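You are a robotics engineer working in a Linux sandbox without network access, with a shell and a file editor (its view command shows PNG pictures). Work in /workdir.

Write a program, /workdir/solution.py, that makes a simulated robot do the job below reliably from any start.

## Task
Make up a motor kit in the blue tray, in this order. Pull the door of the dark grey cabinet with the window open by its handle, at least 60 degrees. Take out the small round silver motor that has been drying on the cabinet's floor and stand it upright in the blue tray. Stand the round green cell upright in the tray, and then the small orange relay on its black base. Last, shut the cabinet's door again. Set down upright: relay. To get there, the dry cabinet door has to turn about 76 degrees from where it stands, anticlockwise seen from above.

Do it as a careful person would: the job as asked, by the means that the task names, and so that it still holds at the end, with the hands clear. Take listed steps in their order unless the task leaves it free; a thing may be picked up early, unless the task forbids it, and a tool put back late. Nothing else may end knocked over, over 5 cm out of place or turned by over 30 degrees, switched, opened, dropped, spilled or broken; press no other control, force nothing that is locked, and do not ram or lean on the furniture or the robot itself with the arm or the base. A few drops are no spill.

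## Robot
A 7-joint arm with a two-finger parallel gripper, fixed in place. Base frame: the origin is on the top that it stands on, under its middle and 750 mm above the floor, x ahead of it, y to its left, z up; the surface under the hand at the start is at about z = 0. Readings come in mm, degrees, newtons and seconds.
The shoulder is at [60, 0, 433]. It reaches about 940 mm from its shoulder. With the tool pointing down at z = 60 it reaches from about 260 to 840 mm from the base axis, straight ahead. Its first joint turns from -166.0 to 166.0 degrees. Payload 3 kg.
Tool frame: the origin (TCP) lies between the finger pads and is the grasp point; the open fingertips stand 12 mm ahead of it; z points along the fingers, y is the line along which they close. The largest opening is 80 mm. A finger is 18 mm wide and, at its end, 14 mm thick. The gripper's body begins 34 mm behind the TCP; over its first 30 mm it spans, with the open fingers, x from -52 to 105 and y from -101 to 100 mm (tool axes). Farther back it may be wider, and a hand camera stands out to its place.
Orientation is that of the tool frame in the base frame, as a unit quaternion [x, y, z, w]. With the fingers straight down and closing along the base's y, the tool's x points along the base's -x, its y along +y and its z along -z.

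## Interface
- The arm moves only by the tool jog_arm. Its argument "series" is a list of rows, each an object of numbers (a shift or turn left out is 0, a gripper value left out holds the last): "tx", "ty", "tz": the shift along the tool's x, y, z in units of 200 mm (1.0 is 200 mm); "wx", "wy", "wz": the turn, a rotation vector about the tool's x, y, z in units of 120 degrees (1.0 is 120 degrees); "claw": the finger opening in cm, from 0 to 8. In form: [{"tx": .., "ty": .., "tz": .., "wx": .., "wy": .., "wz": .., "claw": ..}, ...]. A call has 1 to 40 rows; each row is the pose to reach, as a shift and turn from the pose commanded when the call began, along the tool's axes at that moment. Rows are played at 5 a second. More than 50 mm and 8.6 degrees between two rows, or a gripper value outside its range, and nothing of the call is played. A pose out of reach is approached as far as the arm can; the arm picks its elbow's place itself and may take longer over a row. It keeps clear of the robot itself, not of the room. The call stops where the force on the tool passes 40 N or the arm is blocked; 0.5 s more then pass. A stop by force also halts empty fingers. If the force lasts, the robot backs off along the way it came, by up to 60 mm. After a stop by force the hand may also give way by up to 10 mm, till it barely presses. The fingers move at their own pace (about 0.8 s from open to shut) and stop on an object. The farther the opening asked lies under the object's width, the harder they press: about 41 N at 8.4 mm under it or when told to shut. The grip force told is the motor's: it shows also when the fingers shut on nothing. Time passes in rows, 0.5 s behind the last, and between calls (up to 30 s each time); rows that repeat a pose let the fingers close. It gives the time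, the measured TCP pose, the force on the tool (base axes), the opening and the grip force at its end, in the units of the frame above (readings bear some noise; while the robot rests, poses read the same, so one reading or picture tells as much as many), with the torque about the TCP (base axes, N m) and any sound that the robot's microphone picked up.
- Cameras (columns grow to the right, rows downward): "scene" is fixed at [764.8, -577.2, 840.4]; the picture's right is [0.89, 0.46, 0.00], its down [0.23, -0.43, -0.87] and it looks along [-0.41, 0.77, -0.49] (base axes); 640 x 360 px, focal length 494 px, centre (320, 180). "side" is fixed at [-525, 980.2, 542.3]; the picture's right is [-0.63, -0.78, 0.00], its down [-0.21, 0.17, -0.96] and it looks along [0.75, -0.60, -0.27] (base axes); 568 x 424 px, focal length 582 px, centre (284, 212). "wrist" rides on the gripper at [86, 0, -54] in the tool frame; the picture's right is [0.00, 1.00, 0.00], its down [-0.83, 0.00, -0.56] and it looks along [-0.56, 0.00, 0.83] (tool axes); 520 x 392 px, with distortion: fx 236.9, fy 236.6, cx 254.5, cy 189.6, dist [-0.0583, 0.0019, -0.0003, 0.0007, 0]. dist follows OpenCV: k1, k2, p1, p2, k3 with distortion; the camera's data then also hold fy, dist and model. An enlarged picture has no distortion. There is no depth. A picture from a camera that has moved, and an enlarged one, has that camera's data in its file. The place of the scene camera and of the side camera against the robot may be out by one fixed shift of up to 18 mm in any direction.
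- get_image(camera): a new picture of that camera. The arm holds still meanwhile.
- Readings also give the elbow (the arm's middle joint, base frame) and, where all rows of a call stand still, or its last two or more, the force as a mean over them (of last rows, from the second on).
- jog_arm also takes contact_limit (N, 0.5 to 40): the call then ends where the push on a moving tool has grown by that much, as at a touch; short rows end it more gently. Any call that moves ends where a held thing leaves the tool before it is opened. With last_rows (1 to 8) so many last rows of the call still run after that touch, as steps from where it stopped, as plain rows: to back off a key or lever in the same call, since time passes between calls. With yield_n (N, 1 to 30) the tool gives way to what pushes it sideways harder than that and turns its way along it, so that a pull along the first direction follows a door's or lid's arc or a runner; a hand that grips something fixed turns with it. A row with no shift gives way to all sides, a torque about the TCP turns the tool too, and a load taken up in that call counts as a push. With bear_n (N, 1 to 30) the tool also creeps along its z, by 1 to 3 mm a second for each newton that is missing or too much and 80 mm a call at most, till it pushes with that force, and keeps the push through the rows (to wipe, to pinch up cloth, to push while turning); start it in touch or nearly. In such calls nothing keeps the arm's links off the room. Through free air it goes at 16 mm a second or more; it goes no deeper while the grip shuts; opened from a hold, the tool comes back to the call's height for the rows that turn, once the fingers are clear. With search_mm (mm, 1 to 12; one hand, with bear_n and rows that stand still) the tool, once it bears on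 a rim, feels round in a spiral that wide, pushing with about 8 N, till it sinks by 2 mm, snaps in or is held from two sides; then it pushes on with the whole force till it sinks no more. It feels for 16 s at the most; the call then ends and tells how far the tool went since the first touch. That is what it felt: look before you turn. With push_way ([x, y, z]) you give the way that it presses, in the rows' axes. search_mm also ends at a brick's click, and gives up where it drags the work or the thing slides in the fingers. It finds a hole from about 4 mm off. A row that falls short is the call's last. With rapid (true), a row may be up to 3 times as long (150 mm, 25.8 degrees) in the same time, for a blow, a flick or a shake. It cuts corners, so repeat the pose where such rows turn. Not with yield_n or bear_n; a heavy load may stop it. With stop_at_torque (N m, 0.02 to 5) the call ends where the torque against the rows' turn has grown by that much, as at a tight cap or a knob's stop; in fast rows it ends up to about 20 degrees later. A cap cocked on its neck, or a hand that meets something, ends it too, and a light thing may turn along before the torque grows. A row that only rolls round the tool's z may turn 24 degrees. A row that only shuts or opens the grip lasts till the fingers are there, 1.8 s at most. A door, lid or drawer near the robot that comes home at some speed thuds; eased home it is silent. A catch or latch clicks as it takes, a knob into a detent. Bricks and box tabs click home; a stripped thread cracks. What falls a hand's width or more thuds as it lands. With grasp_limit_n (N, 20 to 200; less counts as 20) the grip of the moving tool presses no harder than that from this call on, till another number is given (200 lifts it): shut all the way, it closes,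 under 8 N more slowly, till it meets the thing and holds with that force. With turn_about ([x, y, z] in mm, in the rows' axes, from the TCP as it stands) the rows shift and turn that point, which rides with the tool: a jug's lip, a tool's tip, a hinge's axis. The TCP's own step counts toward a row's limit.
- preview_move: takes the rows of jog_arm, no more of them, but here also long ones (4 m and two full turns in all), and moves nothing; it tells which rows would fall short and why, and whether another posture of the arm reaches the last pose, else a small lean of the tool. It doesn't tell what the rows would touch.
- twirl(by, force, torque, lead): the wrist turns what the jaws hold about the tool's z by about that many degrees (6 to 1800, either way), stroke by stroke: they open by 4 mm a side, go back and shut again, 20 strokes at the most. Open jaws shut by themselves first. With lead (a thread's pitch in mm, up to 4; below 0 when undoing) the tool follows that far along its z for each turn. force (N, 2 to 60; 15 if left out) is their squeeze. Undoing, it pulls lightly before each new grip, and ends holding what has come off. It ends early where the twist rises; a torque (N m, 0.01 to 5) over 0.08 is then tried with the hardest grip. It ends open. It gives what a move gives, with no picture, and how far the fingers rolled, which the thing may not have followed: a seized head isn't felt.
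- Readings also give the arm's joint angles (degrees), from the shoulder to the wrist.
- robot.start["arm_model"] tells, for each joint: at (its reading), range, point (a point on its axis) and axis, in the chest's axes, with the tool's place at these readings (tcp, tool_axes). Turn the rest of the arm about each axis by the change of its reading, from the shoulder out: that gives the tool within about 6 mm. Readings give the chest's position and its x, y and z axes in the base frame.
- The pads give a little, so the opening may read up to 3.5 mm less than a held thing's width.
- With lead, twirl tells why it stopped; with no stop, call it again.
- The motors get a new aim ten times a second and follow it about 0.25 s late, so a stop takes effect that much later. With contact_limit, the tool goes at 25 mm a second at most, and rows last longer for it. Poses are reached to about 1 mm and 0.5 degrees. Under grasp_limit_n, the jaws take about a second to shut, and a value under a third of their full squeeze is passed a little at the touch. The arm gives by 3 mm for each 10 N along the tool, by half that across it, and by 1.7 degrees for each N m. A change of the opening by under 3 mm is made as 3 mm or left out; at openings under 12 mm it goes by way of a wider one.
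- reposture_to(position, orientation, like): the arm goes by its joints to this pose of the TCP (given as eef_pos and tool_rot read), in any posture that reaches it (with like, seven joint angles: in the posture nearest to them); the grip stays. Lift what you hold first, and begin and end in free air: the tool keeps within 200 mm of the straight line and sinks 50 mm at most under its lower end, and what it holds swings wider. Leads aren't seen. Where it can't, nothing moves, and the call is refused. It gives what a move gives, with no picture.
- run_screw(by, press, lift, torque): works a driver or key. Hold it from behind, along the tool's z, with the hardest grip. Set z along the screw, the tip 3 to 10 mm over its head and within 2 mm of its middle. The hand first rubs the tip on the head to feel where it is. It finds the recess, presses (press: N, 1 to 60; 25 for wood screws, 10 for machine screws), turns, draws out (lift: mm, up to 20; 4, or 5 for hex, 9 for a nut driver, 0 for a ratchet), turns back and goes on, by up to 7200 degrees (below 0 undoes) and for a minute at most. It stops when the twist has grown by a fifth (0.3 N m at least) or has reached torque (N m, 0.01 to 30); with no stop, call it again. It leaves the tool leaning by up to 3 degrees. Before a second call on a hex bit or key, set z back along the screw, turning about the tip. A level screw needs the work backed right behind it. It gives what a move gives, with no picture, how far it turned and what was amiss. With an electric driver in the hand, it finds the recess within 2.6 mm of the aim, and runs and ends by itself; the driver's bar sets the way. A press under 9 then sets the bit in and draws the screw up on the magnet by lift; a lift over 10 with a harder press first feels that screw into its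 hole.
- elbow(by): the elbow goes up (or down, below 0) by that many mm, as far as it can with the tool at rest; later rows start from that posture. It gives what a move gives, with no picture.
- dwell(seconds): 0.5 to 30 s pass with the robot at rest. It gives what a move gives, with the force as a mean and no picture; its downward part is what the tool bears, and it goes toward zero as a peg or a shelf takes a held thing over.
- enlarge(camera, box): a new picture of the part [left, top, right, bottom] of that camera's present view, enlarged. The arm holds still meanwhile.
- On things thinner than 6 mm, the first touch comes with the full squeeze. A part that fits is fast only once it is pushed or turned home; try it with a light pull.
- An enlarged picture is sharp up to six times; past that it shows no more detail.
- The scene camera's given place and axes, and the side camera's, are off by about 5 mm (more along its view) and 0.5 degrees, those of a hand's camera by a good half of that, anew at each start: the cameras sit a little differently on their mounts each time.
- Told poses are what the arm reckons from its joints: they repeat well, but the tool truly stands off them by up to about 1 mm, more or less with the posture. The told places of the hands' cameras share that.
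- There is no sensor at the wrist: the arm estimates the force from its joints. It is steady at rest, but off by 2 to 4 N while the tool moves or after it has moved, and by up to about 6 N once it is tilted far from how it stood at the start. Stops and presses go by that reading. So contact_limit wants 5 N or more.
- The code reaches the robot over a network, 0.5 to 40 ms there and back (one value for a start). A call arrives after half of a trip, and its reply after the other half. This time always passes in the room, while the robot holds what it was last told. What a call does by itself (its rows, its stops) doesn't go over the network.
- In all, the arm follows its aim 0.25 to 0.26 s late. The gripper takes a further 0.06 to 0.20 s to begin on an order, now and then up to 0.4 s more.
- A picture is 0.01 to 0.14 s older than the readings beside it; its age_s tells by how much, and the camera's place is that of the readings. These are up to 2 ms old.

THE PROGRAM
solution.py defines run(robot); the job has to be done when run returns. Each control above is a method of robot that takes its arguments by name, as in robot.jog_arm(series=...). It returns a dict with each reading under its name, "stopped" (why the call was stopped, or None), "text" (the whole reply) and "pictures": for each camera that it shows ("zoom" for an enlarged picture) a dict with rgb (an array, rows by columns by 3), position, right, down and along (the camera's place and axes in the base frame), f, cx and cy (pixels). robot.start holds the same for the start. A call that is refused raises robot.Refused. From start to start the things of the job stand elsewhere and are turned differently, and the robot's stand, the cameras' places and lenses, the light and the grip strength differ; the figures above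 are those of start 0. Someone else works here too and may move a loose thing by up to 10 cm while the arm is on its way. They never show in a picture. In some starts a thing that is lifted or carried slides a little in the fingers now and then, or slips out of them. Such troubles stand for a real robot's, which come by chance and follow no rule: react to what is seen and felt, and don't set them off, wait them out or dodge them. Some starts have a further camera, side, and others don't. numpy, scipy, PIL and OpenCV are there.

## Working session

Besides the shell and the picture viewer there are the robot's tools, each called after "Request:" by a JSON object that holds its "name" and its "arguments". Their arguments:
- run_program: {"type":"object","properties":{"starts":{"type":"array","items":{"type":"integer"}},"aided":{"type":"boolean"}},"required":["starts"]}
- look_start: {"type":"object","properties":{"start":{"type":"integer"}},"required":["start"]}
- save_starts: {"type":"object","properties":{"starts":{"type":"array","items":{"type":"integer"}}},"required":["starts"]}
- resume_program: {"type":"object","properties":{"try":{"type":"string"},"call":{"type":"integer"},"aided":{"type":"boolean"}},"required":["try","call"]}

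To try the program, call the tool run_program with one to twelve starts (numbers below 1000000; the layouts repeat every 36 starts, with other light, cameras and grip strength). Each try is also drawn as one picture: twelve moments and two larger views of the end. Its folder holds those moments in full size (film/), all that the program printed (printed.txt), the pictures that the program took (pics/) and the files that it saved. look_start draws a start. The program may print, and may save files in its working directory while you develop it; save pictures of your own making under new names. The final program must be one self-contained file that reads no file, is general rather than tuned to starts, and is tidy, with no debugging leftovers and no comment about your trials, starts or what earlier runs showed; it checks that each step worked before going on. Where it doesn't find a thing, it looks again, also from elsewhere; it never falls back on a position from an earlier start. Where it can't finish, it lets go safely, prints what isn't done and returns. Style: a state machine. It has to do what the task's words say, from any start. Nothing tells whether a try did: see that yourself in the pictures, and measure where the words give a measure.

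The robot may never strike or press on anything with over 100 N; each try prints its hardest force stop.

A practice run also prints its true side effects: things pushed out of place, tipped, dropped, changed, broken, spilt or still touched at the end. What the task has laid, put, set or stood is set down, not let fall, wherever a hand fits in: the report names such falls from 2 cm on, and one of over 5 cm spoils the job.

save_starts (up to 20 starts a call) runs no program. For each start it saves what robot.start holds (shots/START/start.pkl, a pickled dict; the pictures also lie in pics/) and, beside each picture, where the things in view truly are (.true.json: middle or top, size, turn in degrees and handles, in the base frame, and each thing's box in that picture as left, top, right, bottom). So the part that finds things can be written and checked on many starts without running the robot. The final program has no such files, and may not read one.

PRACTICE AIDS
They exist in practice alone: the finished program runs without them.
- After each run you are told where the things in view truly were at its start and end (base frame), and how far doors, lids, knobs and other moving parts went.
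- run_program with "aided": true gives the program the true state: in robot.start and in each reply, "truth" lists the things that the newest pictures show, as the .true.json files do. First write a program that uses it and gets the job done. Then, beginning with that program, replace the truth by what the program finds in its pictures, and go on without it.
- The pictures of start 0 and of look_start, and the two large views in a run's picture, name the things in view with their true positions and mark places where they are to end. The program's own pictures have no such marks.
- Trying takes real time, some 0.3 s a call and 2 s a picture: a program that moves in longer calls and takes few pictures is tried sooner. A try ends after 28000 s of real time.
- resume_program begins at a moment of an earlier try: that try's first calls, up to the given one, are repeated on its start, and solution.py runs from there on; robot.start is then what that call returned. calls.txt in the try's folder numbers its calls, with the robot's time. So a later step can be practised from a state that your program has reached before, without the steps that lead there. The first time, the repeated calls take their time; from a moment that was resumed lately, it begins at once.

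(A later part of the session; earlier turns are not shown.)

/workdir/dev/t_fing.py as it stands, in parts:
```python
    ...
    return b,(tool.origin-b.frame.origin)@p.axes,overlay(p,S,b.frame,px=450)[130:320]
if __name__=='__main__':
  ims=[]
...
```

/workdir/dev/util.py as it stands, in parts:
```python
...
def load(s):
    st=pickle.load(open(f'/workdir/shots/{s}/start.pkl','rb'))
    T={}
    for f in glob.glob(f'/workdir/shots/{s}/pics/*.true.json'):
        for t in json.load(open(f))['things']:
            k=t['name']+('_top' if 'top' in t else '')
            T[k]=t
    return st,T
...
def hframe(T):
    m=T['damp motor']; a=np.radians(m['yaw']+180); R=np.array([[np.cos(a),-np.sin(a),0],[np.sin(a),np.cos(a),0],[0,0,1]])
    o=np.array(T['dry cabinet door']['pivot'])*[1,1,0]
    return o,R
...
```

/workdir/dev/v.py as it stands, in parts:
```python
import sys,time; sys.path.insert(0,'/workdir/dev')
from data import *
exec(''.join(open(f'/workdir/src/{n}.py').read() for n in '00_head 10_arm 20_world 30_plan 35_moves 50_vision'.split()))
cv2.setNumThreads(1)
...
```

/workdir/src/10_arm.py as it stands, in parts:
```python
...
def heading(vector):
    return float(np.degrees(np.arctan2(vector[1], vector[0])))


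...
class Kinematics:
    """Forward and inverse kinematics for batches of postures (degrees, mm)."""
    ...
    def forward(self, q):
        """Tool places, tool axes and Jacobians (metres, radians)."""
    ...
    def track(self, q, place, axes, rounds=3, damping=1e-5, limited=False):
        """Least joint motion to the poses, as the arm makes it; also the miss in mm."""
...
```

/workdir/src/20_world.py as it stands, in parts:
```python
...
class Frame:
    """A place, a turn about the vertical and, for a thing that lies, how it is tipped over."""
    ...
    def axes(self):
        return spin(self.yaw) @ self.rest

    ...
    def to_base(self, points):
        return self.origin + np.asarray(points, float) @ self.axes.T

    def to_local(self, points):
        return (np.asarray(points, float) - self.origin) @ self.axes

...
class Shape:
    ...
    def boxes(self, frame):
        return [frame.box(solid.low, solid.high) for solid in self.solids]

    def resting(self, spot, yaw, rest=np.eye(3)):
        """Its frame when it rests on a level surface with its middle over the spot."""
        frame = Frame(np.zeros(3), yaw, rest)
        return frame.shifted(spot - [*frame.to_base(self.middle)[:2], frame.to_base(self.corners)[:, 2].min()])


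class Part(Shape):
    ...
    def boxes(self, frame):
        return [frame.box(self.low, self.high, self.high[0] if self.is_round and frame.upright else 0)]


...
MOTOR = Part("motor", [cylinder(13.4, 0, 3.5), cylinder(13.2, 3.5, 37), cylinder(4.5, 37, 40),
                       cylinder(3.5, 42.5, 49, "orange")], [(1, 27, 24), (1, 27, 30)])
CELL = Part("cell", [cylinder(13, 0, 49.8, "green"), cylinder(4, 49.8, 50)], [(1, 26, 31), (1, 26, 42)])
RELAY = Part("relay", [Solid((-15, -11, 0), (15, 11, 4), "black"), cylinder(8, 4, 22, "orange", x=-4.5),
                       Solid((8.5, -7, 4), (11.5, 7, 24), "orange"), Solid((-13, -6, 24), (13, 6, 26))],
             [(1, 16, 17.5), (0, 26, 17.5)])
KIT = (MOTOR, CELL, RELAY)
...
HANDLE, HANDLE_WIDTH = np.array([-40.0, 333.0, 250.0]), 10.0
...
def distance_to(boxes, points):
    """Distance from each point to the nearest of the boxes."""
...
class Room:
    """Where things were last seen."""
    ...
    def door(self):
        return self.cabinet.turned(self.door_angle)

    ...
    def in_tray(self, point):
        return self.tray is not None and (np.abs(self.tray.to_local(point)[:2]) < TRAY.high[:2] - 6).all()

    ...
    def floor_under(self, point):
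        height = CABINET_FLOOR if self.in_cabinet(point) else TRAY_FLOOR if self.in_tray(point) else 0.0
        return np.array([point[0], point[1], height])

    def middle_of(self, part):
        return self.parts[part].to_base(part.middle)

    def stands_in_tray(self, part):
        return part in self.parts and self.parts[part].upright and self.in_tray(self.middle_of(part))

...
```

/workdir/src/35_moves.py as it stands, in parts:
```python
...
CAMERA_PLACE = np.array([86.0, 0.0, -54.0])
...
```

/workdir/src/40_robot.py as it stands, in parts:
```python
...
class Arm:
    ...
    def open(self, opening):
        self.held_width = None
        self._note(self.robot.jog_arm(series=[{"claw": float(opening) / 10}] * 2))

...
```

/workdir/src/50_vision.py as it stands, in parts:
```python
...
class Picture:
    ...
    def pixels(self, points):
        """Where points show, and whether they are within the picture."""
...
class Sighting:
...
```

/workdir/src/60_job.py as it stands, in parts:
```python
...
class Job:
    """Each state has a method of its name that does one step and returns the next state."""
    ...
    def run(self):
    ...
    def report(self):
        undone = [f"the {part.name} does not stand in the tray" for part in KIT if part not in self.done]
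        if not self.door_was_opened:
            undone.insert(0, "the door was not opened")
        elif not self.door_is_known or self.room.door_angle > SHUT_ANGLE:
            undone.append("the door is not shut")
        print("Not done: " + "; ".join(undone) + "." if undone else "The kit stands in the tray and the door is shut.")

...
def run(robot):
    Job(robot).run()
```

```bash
            for n, (hold, play) in enumerate(product(holds(part), PICK_PLAYS)):
                if hold.cost + PICK_PLAYS[0] - play + 4 > lowest:
                    continue
                if n not in picked:
                    picked[n] = self.arm.rank(*picks(room, hold, play))
                if picked[n] and picked[n][0].cost + 2 < lowest:
                    placing = planner.rank(*destination(room, hold), picked[n][0].posture)
                    if placing and picked[n][0].cost + placing[0].cost < lowest:
                        lowest, chosen = picked[n][0].cost + placing[0].cost, picked[n]
            if chosen:
                return lowest + 40 * detour, destination, chosen
        return 150, None, []

    def by_carry(self, ranked):
        """The best few of the ranked picks, reordered by how well the part can be carried on from them."""
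        def cost(pick):
            ways = carries(self.room, pick.choice[0], pick.poses[-1], self.destination)
            onward = self.arm.planner.rank(*ways, pick.last_posture, onward=True)
            return pick.cost + (onward[0].cost if onward else 45)

        return sorted(distinct(ranked, 6), key=cost)

    def best_door_angle(self):
        """The open angle that leaves the arm the most room for the parts that are still on the bench."""
        costs = {}
        for angle in DOOR_ANGLES:
            room = replace(self.room, door_angle=angle, parts=dict(self.room.parts))
            each = [0]
            for part in KIT:
                if part in room.parts and part not in self.done:
                    each.append(self.plan_transfer(room, part)[0])
                    del room.parts[part]
            swing = self.arm.rank(*swings(self.room, angle))
            costs[angle] = sum(each) + (swing[0].cost if swing else 1e3) + abs(angle - DOOR_ANGLES[0]) / 3
            if max(each) < 18 and swing:
                break
        return min(costs, key=costs.get)

    # ---- the door ----

    def swing_door(self, goal):
        """Takes the handle and leads the door round its hinge, giving way to what pushes across the arc.
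        A door to be shut is eased home till its catch has clicked and it bears on its frame."""
        arm, room = self.arm, self.room
        arm.open(HANDLE_OPENING)
        option = arm.begin(arm.rank(*swings(room, goal)), self.travel_setting())
        self.door_is_known = False
        arm.move(option.poses[2], contact_limit=12)
        free = arm.force
        arm.grip(HANDLE_WIDTH)
        end = goal or min(2.5, room.door_angle)
        stages = np.array_split(np.linspace(room.door_angle, end, 43)[1:], 7)
        if not goal:
            stages += [[angle, angle] for angle in np.arange(end - 0.3, -2.5, -0.3)]
        aim, give, clicked = option.poses[2], np.zeros(3), False
        for angles in stages:
            inward, force = room.door.axes[:, 0], arm.force - free
            clicked |= arm.clicked
            if not goal and room.door_angle < 1.5 and -force @ inward > (8 if clicked else 28):
                break
            give += 0.1 * (force - (force @ inward) * inward)
            poses = [handle_pose(room.cabinet.turned(angle).shifted(give), *option.choice) for angle in angles]
            if not arm.follow(poses, origin=aim):
                room.door_angle = heading(room.cabinet.to_local(arm.place - give)) - heading(HANDLE)
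                raise Setback(f"the door is held up ({arm.stopped})")
            aim, room.door_angle = poses[-1], angles[-1]
        room.door_angle = goal
        arm.open(HANDLE_OPENING)
        arm.move((option.poses[-1][0] + give, option.poses[-1][1]))


def run(robot):
    Job(robot).run()
EOF
python - <<'EOF'
p='/workdir/src/50_vision.py'; s=open(p).read()
s=s.replace('''    """The best fit of a part within the radius, upright or, if it may, lying."""''','''    """The fits of a part within the radius, best first: upright or, if it may, lying."""''')
s=s.replace('''    return best(fit_part(pictures, room, part, frame) for frame in leading(found, part, 12))
''','''    return leading([fit_part(pictures, room, part, seen.frame) for seen in leading(found, part, 12)], part, 12)
''')
a=s.index("def leading"); b=s.index("def tiles")
s=s[:a]+'''def leading(sightings, shape, count):
    """The best sightings that differ from each other, best first."""
    kept, outlines = [], []
    for sighting in sorted(sightings, key=lambda sighting: -sighting.score):
        corners = sighting.frame.to_base(shape.corners)
        if len(kept) < count and all(np.abs(corners - other).max() > shape.size.max() / 2 for other in outlines):
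            kept.append(sighting)
            outlines.append(corners)
    return kept


'''+s[b:]
s=s.replace("best(refine(pictures, CABINET, frame, steps) for frame in leading(found, CABINET, 6))","best(refine(pictures, CABINET, seen.frame, steps) for seen in leading(found, CABINET, 6))")
s=s.replace("best(refine(pictures, TRAY, frame, steps, hiders) for frame in leading(found, TRAY, 3))","best(refine(pictures, TRAY, seen.frame, steps, hiders) for seen in leading(found, TRAY, 3))")
open(p,'w').write(s)
EOF
cat > dev/spy.py <<'EOF'


# ---------------- dev harness (never part of the final file) ----------------
import pickle,time,sys as _sys,traceback
np.set_printoptions(suppress=True,linewidth=200,precision=1)
NAMES={'motor':'damp motor','cell':'cell with a tab','relay':'open relay'}
class Spy:
    def __init__(s,r): s.r=r; s.start=r.start; s.Refused=r.Refused; s.n=0; s.truth={}; s.data=[]; s.last=r.start; s.state=''; s.job=None; s.log=open('log.txt','w'); s.upd(r.start)
    def say(s,*a): print(*a,file=s.log,flush=True)
    def upd(s,r):
        for t in r.get('truth',[]):
            if 'top' not in t:
                o=s.truth.get(t['name'])
                if o and 'tilt' in t and (o['centre']!=t['centre'] or o['tilt']!=t['tilt']): s.say('   truth',t['name'],t['centre'],'yaw',t['yaw'],'tilt',t['tilt'],t.get('foot_top_z'))
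                s.truth[t['name']]=t
    def __getattr__(s,k):
        def f(**a):
            s.n+=1
            try: r=getattr(s.r,k)(**a)
            except s.Refused as e: s.say(s.n,k,'REFUSED',e); raise
            if k=='get_image':
                T={t['name']:t for t in r.get('truth',[]) if 'top' not in t}; s.upd(r); j=s.job; p=r['pictures'][a['camera']]
                s.data.append(dict(tag=s.state,n=s.n,pic=p,seen=T,truth=dict(s.truth),last={k:s.last[k] for k in ('eef_pos','tool_rot','opening','joint angles')},corr=j.correction,
                    room=dict(cab=j.room.cabinet and (j.room.cabinet.origin,j.room.cabinet.yaw),door=j.room.door_angle,tray=j.room.tray and (j.room.tray.origin,j.room.tray.yaw),parts={q.name:(f.origin,f.yaw,f.rest) for q,f in j.room.parts.items()})))
                s.say(s.n,'PIC',len(s.data)-1)
            elif 'eef_pos' in r:
                s.last=r
                ex=[l for l in r['text'].split('\n') if l.startswith('heard')]
                s.say(s.n,k[:4],r['time'],np.array(r['eef_pos']),np.array(r['joint angles']).round(),'F',r['contact_force'],'w',r['opening'],r['grasp_force'],(r['stopped'] or '')[:70],ex or '', ('dq %.1f'%np.abs(np.array(a['like'])-r['joint angles']).max()) if 'like' in a else '')
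                s.upd(r)
            return r
        return f
def _desc(x):
    if isinstance(x,list): return '; '.join(map(_desc,x[:3]))
    if isinstance(x,Sighting): return '%.2f %s'%(x.score,x.frame and '%s %.1f%s'%(x.frame.origin,x.frame.yaw,'' if x.frame.upright else ' LYING'))
    return str(x)
def _watch(name):
    fn=globals()[name]
    def g(*a,**k):
        r=fn(*a,**k)
        if _sys._getframe(1).f_code.co_name not in ('<listcomp>','find_part'): SPY.say('  ',name,*[p.name for p in a if isinstance(p,Part)],_desc(r))
        return r
    globals()[name]=g
for _n in 'camera_correction locate_cabinet measure_cabinet measure_door find_tray fit_part find_part'.split(): _watch(_n)
def _state(name):
    fn=getattr(Job,name)
    def g(self):
        SPY.state=name+' '+(self.part.name if self.part else '')
        if name!='choose': SPY.say('STATE',SPY.state,self.hold and (self.hold.side,self.hold.height,self.hold.lean,self.destination.__name__) or '')
        try: return HOOKS.get(name,lambda j,f:f(j))(self,fn)
        except Setback as e: SPY.say('SETBACK',e); raise
    setattr(Job,name,g)
HOOKS={}
for _s in State:
    if _s is not State.END: _state(_s.name.lower())
def run(robot):
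    global SPY
    SPY=Spy(robot); SPY.job=j=Job(SPY); t=time.time()
    try: j.run()
    finally:
        SPY.say('real %.0f s'%(time.time()-t)); pickle.dump(SPY.data,open('data.pkl','wb'))
EOF
cat > dev/build.sh <<'EOF'
# build.sh            -> final file;   build.sh dev [hook] -> with the logging harness
cd /workdir; cat src/00_head.py src/10_arm.py src/20_world.py src/30_plan.py src/35_moves.py src/40_robot.py src/50_vision.py src/60_job.py > solution.py
if [ "$1" = dev ]; then cat dev/spy.py $2 >> solution.py; fi
python -m py_compile solution.py && wc -l solution.py
EOF
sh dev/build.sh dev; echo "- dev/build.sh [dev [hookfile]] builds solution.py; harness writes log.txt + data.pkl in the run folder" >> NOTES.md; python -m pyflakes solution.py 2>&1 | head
```

```text
1602 solution.py
python3.13: No module named pyflakes
```

Request:
{"name": "run_program", "arguments": {"starts": [36,45], "aided": true}}

```text
start 36: the program crashed; ended at 0 s after 0 calls; force stops 0; side effects: none; picture: runs/009_start36/film.png
truly, at the start (base frame, mm): dry cabinet door middle [504.0, 445.0, 250.0], turned to 0.0 degrees (shut 0.0, open 92.0); damp motor middle [502.0, 502.0, 125.0], turned -135.0 degrees; blue board tray top [368.0, 460.0, 3.0], turned -132.0 degrees; cell with a tab middle [345.0, 320.0, 25.0], turned -153.0 degrees; open relay middle [412.0, 278.0, 13.0], turned 63.0 degrees
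truly, at the end (base frame, mm): dry cabinet door middle [504.0, 445.0, 250.0], turned to 0.0 degrees (shut 0.0, open 92.0); damp motor middle [502.0, 502.0, 125.0], turned -135.0 degrees; blue board tray top [368.0, 460.0, 3.0], turned -132.0 degrees; cell with a tab middle [345.0, 320.0, 25.0], turned -153.0 degrees; open relay middle [412.0, 278.0, 13.0], turned 63.0 degrees
truly, parts that move: dry cabinet door turns from 0 (shut) to 92 (open) degrees: 0 at the start, 0 to 0 on the way, 0 at the end
Traceback (most recent call last):
  File "solution.py", line 1600, in run
    try: j.run()
         ~~~~~^^
  File "solution.py", line 1145, in run
    state = getattr(self, state.name.lower())()
  File "solution.py", line 1591, in g
    try: return HOOKS.get(name,lambda j,f:f(j))(self,fn)
                ~~~~~~~~~~~~~~~~~~~~~~~~~~~~~~~^^^^^^^^^
  File "solution.py", line 1591, in <lambda>
    try: return HOOKS.get(name,lambda j,f:f(j))(self,fn)
                                          ~^^^
  File "solution.py", line 1198, in find_cabinet
    target = spin(wrap(bearing + turn).clip(-150, 150)) @ [620, 0, 100]
                  ^^^^^^^^^^^^^^^^^^^^^^^^^
AttributeError: 'float' object has no attribute 'clip'

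start 45: the program crashed; ended at 0 s after 0 calls; force stops 0; side effects: none; picture: runs/009_start45/film.png
truly, at the start (base frame, mm): dry cabinet door middle [575.0, 515.0, 250.0], turned to 0.0 degrees (shut 0.0, open 92.0); damp motor middle [573.0, 573.0, 125.0], turned -135.0 degrees; blue board tray top [377.0, 494.0, 3.0], turned -35.0 degrees; cell with a tab middle [329.0, 142.0, 25.0], turned -25.0 degrees; open relay middle [264.0, 245.0, 13.0], turned -6.0 degrees; hot air wand middle [689.0, 53.0, 225.0], turned -135.0 degrees; hot air wand lead middle [658.0, -2.0, 119.0]; test jig clamp lid middle [377.0, 47.0, 55.0], turned to -0.0 degrees (shut 0.0, open 100.0); hot air station heat knob middle [640.0, 105.0, 60.0], turned to 0.0 degrees (shut 0.0, open 120.0); black meter probe middle [411.0, -225.0, 170.0], turned -134.0 degrees; power supply power switch middle [509.0, -33.0, 40.0], turned to -7.0 degrees (shut -7.0, open 7.0); power supply voltage knob middle [458.0, -77.0, 52.0], turned to 0.0 degrees (shut 0.0, open 180.0); test jig middle [382.0, 42.0, 20.0], turned -135.0 degrees; power resistor middle [413.0, 187.0, 5.0], turned -139.0 degrees; power supply middle [527.0, -138.0, 65.0], turned -135.0 degrees; hot air station middle [725.0, 60.0, 100.0], turned -135.0 degrees
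truly, at the end (base frame, mm): dry cabinet door middle [575.0, 515.0, 250.0], turned to 0.0 degrees (shut 0.0, open 92.0); damp motor middle [573.0, 573.0, 125.0], turned -135.0 degrees; blue board tray top [377.0, 494.0, 3.0], turned -35.0 degrees; cell with a tab middle [329.0, 142.0, 25.0], turned -25.0 degrees; open relay middle [264.0, 245.0, 13.0], turned -6.0 degrees; hot air wand middle [689.0, 53.0, 225.0], turned -135.0 degrees; hot air wand lead middle [658.0, -2.0, 119.0]; test jig clamp lid middle [377.0, 47.0, 55.0], turned to -0.0 degrees (shut 0.0, open 100.0); hot air station heat knob middle [640.0, 105.0, 60.0], turned to 0.0 degrees (shut 0.0, open 120.0); black meter probe middle [411.0, -225.0, 170.0], turned -134.0 degrees; power supply power switch middle [509.0, -33.0, 40.0], turned to -7.0 degrees (shut -7.0, open 7.0); power supply voltage knob middle [458.0, -77.0, 52.0], turned to 0.0 degrees (shut 0.0, open 180.0); test jig middle [382.0, 42.0, 20.0], turned -135.0 degrees; power resistor middle [413.0, 187.0, 5.0], turned -139.0 degrees; power supply middle [527.0, -138.0, 65.0], turned -135.0 degrees; hot air station middle [725.0, 60.0, 100.0], turned -135.0 degrees
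truly, parts that move: dry cabinet door turns from 0 (shut) to 92 (open) degrees: 0 at the start, 0 to 0 on the way, 0 at the end; test jig clamp lid turns from 0 (shut) to 100 (open) degrees: -0 at the start, -0 to -0 on the way, -0 at the end; hot air station heat knob turns from 0 (shut) to 120 (open) degrees: 0 at the start, 0 to 0 on the way, 0 at the end; power supply power switch turns from -7 (shut) to 7 (open) degrees: -7 at the start, -7 to -7 on the way, -7 at the end; power supply voltage knob turns from 0 (shut) to 180 (open) degrees: 0 at the start, 0 to 0 on the way, 0 at the end
Traceback (most recent call last):
  File "solution.py", line 1600, in run
    try: j.run()
         ~~~~~^^
  File "solution.py", line 1145, in run
    state = getattr(self, state.name.lower())()
  File "solution.py", line 1591, in g
    try: return HOOKS.get(name,lambda j,f:f(j))(self,fn)
                ~~~~~~~~~~~~~~~~~~~~~~~~~~~~~~~^^^^^^^^^
  File "solution.py", line 1591, in <lambda>
    try: return HOOKS.get(name,lambda j,f:f(j))(self,fn)
                                          ~^^^
  File "solution.py", line 1198, in find_cabinet
    target = spin(wrap(bearing + turn).clip(-150, 150)) @ [620, 0, 100]
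                  ^^^^^^^^^^^^^^^^^^^^^^^^^
AttributeError: 'float' object has no attribute 'clip'
```

```bash
cd /workdir && sed -i 's/spin(wrap(bearing + turn).clip(-150, 150))/spin(np.clip(wrap(bearing + turn), -150, 150))/' src/60_job.py && cat > dev/fake.py <<'EOF'
# toy world for dry runs of planning + job logic. usage: fake.py mode starts...   mode: plain|slip|lie|move
import sys,time,io,contextlib,os,traceback; sys.path.insert(0,'/workdir/dev')
from util import *
exec(''.join(open(f'/workdir/src/{n}.py').read() for n in '00_head 10_arm 20_world 30_plan 35_moves 40_robot 50_vision 60_job'.split()))
NAMES={MOTOR:'damp motor',CELL:'cell with a tab',RELAY:'open relay'}
class Fake:
    class Refused(Exception): pass
    def __init__(s,n,mode):
        st,T=load(n%36); s.K=Kinematics(st); s.q=np.array(st['joint angles']); s.w=80; s.start=st; s.mode=mode; s.rng=np.random.default_rng(n); s.n=0; s.hops=0
        o,R=hframe(T); t=T.get('blue board tray'); c=t['centre'] if t else T['blue board tray_top']['top']; t=t or T['blue board tray_top']
        s.W=Room(Frame(o,heading(R[:,0])),0,Frame(np.array(c)*[1,1,0],t['yaw']),{p:Frame(np.array([*T[k]['centre'][:2],T[k]['foot_top_z'][0]],float),T[k]['yaw']) for p,k in NAMES.items()})
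        s.held=None; s.door=False; s.victim=KIT[s.rng.integers(3)] if mode!='plain' else None; s.count=s.rng.integers(3,45); s.notes=[]
    def pose(s): p,R,_=s.K.forward(s.q); return p[0],R[0]
    def rep(s,stopped=None):
        p,R=s.pose(); s.n+=1; F=np.zeros(3); txt=''
        if s.door and s.W.door_angle<0.2: F=s.W.door.axes[:,0]*30*s.W.door_angle; txt='heard: click'
        return dict(eef_pos=p.tolist(),tool_rot=Rotation.from_matrix(R).as_quat().tolist(),contact_force=F.tolist(),opening=s.w,stopped=stopped,text=txt,**{'joint angles':s.q.tolist()})
    def carry(s):
        p,R=s.pose()
        if s.door: s.W.door_angle=heading(s.W.cabinet.to_local(p))-heading(HANDLE)
        if s.held:
            part,o,A=s.held; s.W.parts[part]=Frame(p+R@o,0,R@A)
    def settle(s,part,lie=False,scatter=0):
        f=s.W.parts[part]; A=f.axes
        for _ in range(200):
            m=f.to_base(part.middle)+scatter*s.rng.normal(size=3); spot=s.W.floor_under(m)
            if lie: g=part.resting(spot,s.rng.uniform(0,360),part.lying_rests[s.rng.integers(len(part.lying_rests))])
            elif A[2,2]>0.85: g=part.resting(spot,heading(A[:,0]))
            else: g=part.resting(spot,heading(A[:,2]),max(part.lying_rests,key=lambda r:r[2]@A[2]))
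            if not scatter or (distance_to(s.W.boxes(without=part),g.to_base(part.corners)+[0,0,1]).min()>0.5 and s.W.cabinet.to_local(spot)[1]<355): break
        s.W.parts[part]=g
    def reposture_to(s,position,orientation,like): s.q=np.array(like); s.hops+=bool(s.held); s.carry(); return s.rep()
    def jog_arm(s,series,**k):
        assert 1<=len(series)<=40; p,R=s.pose(); last=np.zeros(6)
        for i,r in enumerate(series):
            v=np.array([r.get(n,0) for n in 'tx ty tz wx wy wz'.split()])*([200]*3+[120]*3)
            assert np.linalg.norm((v-last)[:3])<=50 and (Rotation.from_rotvec(v[3:],degrees=True)*Rotation.from_rotvec(last[3:],degrees=True).inv()).magnitude()<np.radians(8.6); last=v
            s.q=s.K.track(s.q,p+R@v[:3],R@Rotation.from_rotvec(v[3:],degrees=True).as_matrix())[0][0]; s.carry()
            if s.held:
                part=s.held[0]; f=s.W.parts[part]
                if 'contact_limit' in k and v[:3]@R[2]<0 and f.to_base(part.corners)[:,2].min()<s.W.floor_under(f.origin)[2]-0.5: return s.rep('touch')
                if part is s.victim and s.mode in('slip','lie') and 'contact_limit' not in k:
                    s.count-=1
                    if s.count<0:
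                        s.held=s.victim=None; s.w=0; s.settle(part,s.mode=='lie',25); g=s.W.parts[part]
                        s.notes.append('SLIP %s %s%s'%(part.name,s.W.cabinet.to_local(g.origin).round(),' tray' if s.W.in_tray(g.origin) else '')); return s.rep('left the tool')
            if 'claw' in r and i==0:
                assert 0<=r['claw']<=8
                if r['claw']>0:
                    s.w=r['claw']*10; s.door=False; s.W.door_angle=max(0,s.W.door_angle)
                    if s.held: s.settle(s.held[0]); s.held=None
                else:
                    s.w=0
                    if s.mode=='move' and s.victim and np.linalg.norm(s.W.middle_of(s.victim)-p)<25:
                        s.settle(s.victim,False,50); s.notes.append('MOVED %s %s'%(s.victim.name,s.W.cabinet.to_local(s.W.parts[s.victim].origin).round())); s.victim=None
                    if np.linalg.norm((s.W.door.to_base(HANDLE)-p)[:2])<8 and p[2]>190: s.door=True; s.w=10
                    for part,f in s.W.parts.items():
                        l=f.to_local(p)
                        if np.hypot(*l[:2])<9 and 5<l[2]<part.size[2]: s.held=(part,(f.origin-p)@R,R.T@f.axes); s.w=26 if part.is_round or abs(f.axes[:,0]@R[:,1])>0.7 else 15
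        return s.rep()
    def get_image(s,camera):
        p,R=s.pose(); c,n=np.cos(np.radians(34)),np.sin(np.radians(34))
        return dict(pictures={'wrist':dict(s.start['pictures']['wrist'],position=p+R@CAMERA_PLACE,right=R[:,1],down=R@[-c,0,-n],along=R@[-n,0,c])})
def shows(P,pt): return all(p.pixels(pt)[1] for p in P)
def camera_correction(*a): return np.zeros(3)
def locate_cabinet(P): return Sighting(.5,F.W.cabinet)
def match(P,shape,frames,*a): return [Sighting(.5*shows(P,frames[0].to_base(shape.middle)*[1,1,.3]),frames[0])]
def measure_cabinet(p,g): return Sighting(.5,g)
def measure_door(p,room,angles): return F.W.door_angle,.5
def find_tray(P,room,a,r): return Sighting(.5*shows(P,F.W.tray.origin),F.W.tray)
def fit_part(P,room,part,f): g=F.W.parts[part]; return Sighting(.5*shows(P,F.W.middle_of(part)),g)
def find_part(P,room,part,a,r,lie):
    g=F.W.parts[part]; return [Sighting(.5,g)] if shows(P,F.W.middle_of(part)) and np.linalg.norm((F.W.middle_of(part)-a)[:2])<r+40 and (lie or g.upright) else []
_pick,_carry,_swing=Job.pick,Job.carry,Job.swing_door
def carry(j): r=_carry(j); F.notes.append('%s(%d,%g,%d)%s %.0f z%.0f'%(j.part.name[0],j.hold.side,j.hold.height,j.hold.lean,'' if j.destination is into_tray else j.destination.__name__,j.placing.cost,j.placing.poses[0][0][2]-j.placing.poses[-4][0][2] if len(j.placing.poses)>8 else -1)); return r
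def swing(j,g): F.notes.append('door%d'%g); _swing(j,g)
Job.carry,Job.swing_door=carry,swing
if __name__=='__main__':
    for n in map(int,sys.argv[2:]):
        f=io.StringIO(); t=time.time(); F=Fake(n,sys.argv[1])
        with contextlib.redirect_stdout(f):
            try: run(F)
            except Exception: print(traceback.format_exc()[-900:])
        ok=all(F.W.stands_in_tray(p) for p in KIT) and F.W.door_angle<1
        L=[l for l in f.getvalue().split('\n') if l and 'The kit stands' not in l and 'slipped' not in l]
        print(n,'ok' if ok else 'FAIL','%.0fs'%(time.time()-t),F.n,'hops',F.hops,'|',' | '.join(F.notes),dict(Counter(L)) or '',flush=True)
EOF
cd dev; export OMP_NUM_THREADS=1; (python fake.py plain 0 1 2 > /tmp/a.txt &  python fake.py plain 3 4 5 > /tmp/b.txt; wait); cat /tmp/a.txt /tmp/b.txt
```

```text
0 FAIL 0s 0 hops 0 |  {'Traceback (most recent call last):': 1, '  File "/workdir/dev/fake.py", line 82, in <module>': 1, '    try: run(F)': 1, '         ~~~^^^': 1, '  File "<string>", line 1541, in run': 1, '  File "<string>", line 1145, in run': 1, '  File "<string>", line 1199, in find_cabinet': 1, '  File "<string>", line 1392, in view': 1, '  File "<string>", line 624, in views': 1, '  File "<string>", line 314, in things': 1, '  File "<string>", line 310, in door': 1, "AttributeError: 'NoneType' object has no attribute 'turned'": 1}
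1 FAIL 0s 0 hops 0 |  {'Traceback (most recent call last):': 1, '  File "/workdir/dev/fake.py", line 82, in <module>': 1, '    try: run(F)': 1, '         ~~~^^^': 1, '  File "<string>", line 1541, in run': 1, '  File "<string>", line 1145, in run': 1, '  File "<string>", line 1199, in find_cabinet': 1, '  File "<string>", line 1392, in view': 1, '  File "<string>", line 624, in views': 1, '  File "<string>", line 314, in things': 1, '  File "<string>", line 310, in door': 1, "AttributeError: 'NoneType' object has no attribute 'turned'": 1}
2 FAIL 0s 0 hops 0 |  {'Traceback (most recent call last):': 1, '  File "/workdir/dev/fake.py", line 82, in <module>': 1, '    try: run(F)': 1, '         ~~~^^^': 1, '  File "<string>", line 1541, in run': 1, '  File "<string>", line 1145, in run': 1, '  File "<string>", line 1199, in find_cabinet': 1, '  File "<string>", line 1392, in view': 1, '  File "<string>", line 624, in views': 1, '  File "<string>", line 314, in things': 1, '  File "<string>", line 310, in door': 1, "AttributeError: 'NoneType' object has no attribute 'turned'": 1}
3 FAIL 0s 0 hops 0 |  {'Traceback (most recent call last):': 1, '  File "/workdir/dev/fake.py", line 82, in <module>': 1, '    try: run(F)': 1, '         ~~~^^^': 1, '  File "<string>", line 1541, in run': 1, '  File "<string>", line 1145, in run': 1, '  File "<string>", line 1199, in find_cabinet': 1, '  File "<string>", line 1392, in view': 1, '  File "<string>", line 624, in views': 1, '  File "<string>", line 314, in things': 1, '  File "<string>", line 310, in door': 1, "AttributeError: 'NoneType' object has no attribute 'turned'": 1}
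4 FAIL 0s 0 hops 0 |  {'Traceback (most recent call last):': 1, '  File "/workdir/dev/fake.py", line 82, in <module>': 1, '    try: run(F)': 1, '         ~~~^^^': 1, '  File "<string>", line 1541, in run': 1, '  File "<string>", line 1145, in run': 1, '  File "<string>", line 1199, in find_cabinet': 1, '  File "<string>", line 1392, in view': 1, '  File "<string>", line 624, in views': 1, '  File "<string>", line 314, in things': 1, '  File "<string>", line 310, in door': 1, "AttributeError: 'NoneType' object has no attribute 'turned'": 1}
5 FAIL 0s 0 hops 0 |  {'Traceback (most recent call last):': 1, '  File "/workdir/dev/fake.py", line 82, in <module>': 1, '    try: run(F)': 1, '         ~~~^^^': 1, '  File "<string>", line 1541, in run': 1, '  File "<string>", line 1145, in run': 1, '  File "<string>", line 1199, in find_cabinet': 1, '  File "<string>", line 1392, in view': 1, '  File "<string>", line 624, in views': 1, '  File "<string>", line 314, in things': 1, '  File "<string>", line 310, in door': 1, "AttributeError: 'NoneType' object has no attribute 'turned'": 1}
```

```bash
cd /workdir && sed -i 's/        return self.cabinet.turned(self.door_angle)/        return self.cabinet and self.cabinet.turned(self.door_angle)/' src/20_world.py && sed -i "s/print(traceback.format_exc()\[-900:\])/print(' '.join(traceback.format_exc().split('\\\\n')[-4:]))/" dev/fake.py && cd dev; export OMP_NUM_THREADS=1; (python fake.py plain 0 1 2 > /tmp/a.txt &  python fake.py plain 3 4 5 > /tmp/b.txt; wait); cat /tmp/a.txt /tmp/b.txt
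```

```text
0 ok 63s 79 hops 0 | door84 | m(1,30,30) 18 z72 | c(1,31,20) 10 z72 | r(1,17.5,-10) 11 z72 | door0 {'shut door: the jaws shut to 0 mm, not to 10 mm': 1}
1 ok 46s 99 hops 0 | door76 | m(1,24,30) 17 z72 | c(1,31,-10) 12 z42 | r(1,17.5,0) 9 z72 | door0 
2 ok 41s 99 hops 0 | door76 | m(1,24,30) 15 z72 | c(1,31,0) 10 z42 | r(1,17.5,10) 7 z72 | door0 
3 ok 49s 105 hops 0 | door76 | m(1,24,30) 21 z72 | c(1,42,10) 15 z42 | r(1,17.5,0) 8 z72 | door0 
4 ok 53s 109 hops 0 | door76 | m(1,30,30) 14 z72 | c(1,31,0) 10 z72 | r(0,17.5,0) 10 z72 | door0 
5 ok 53s 87 hops 0 | door84 | m(1,24,30) 15 z72 | c(1,31,10) 16 z72 | r(1,17.5,0) 6 z72 | door0 {'shut door: the jaws shut to 0 mm, not to 10 mm': 1}
```

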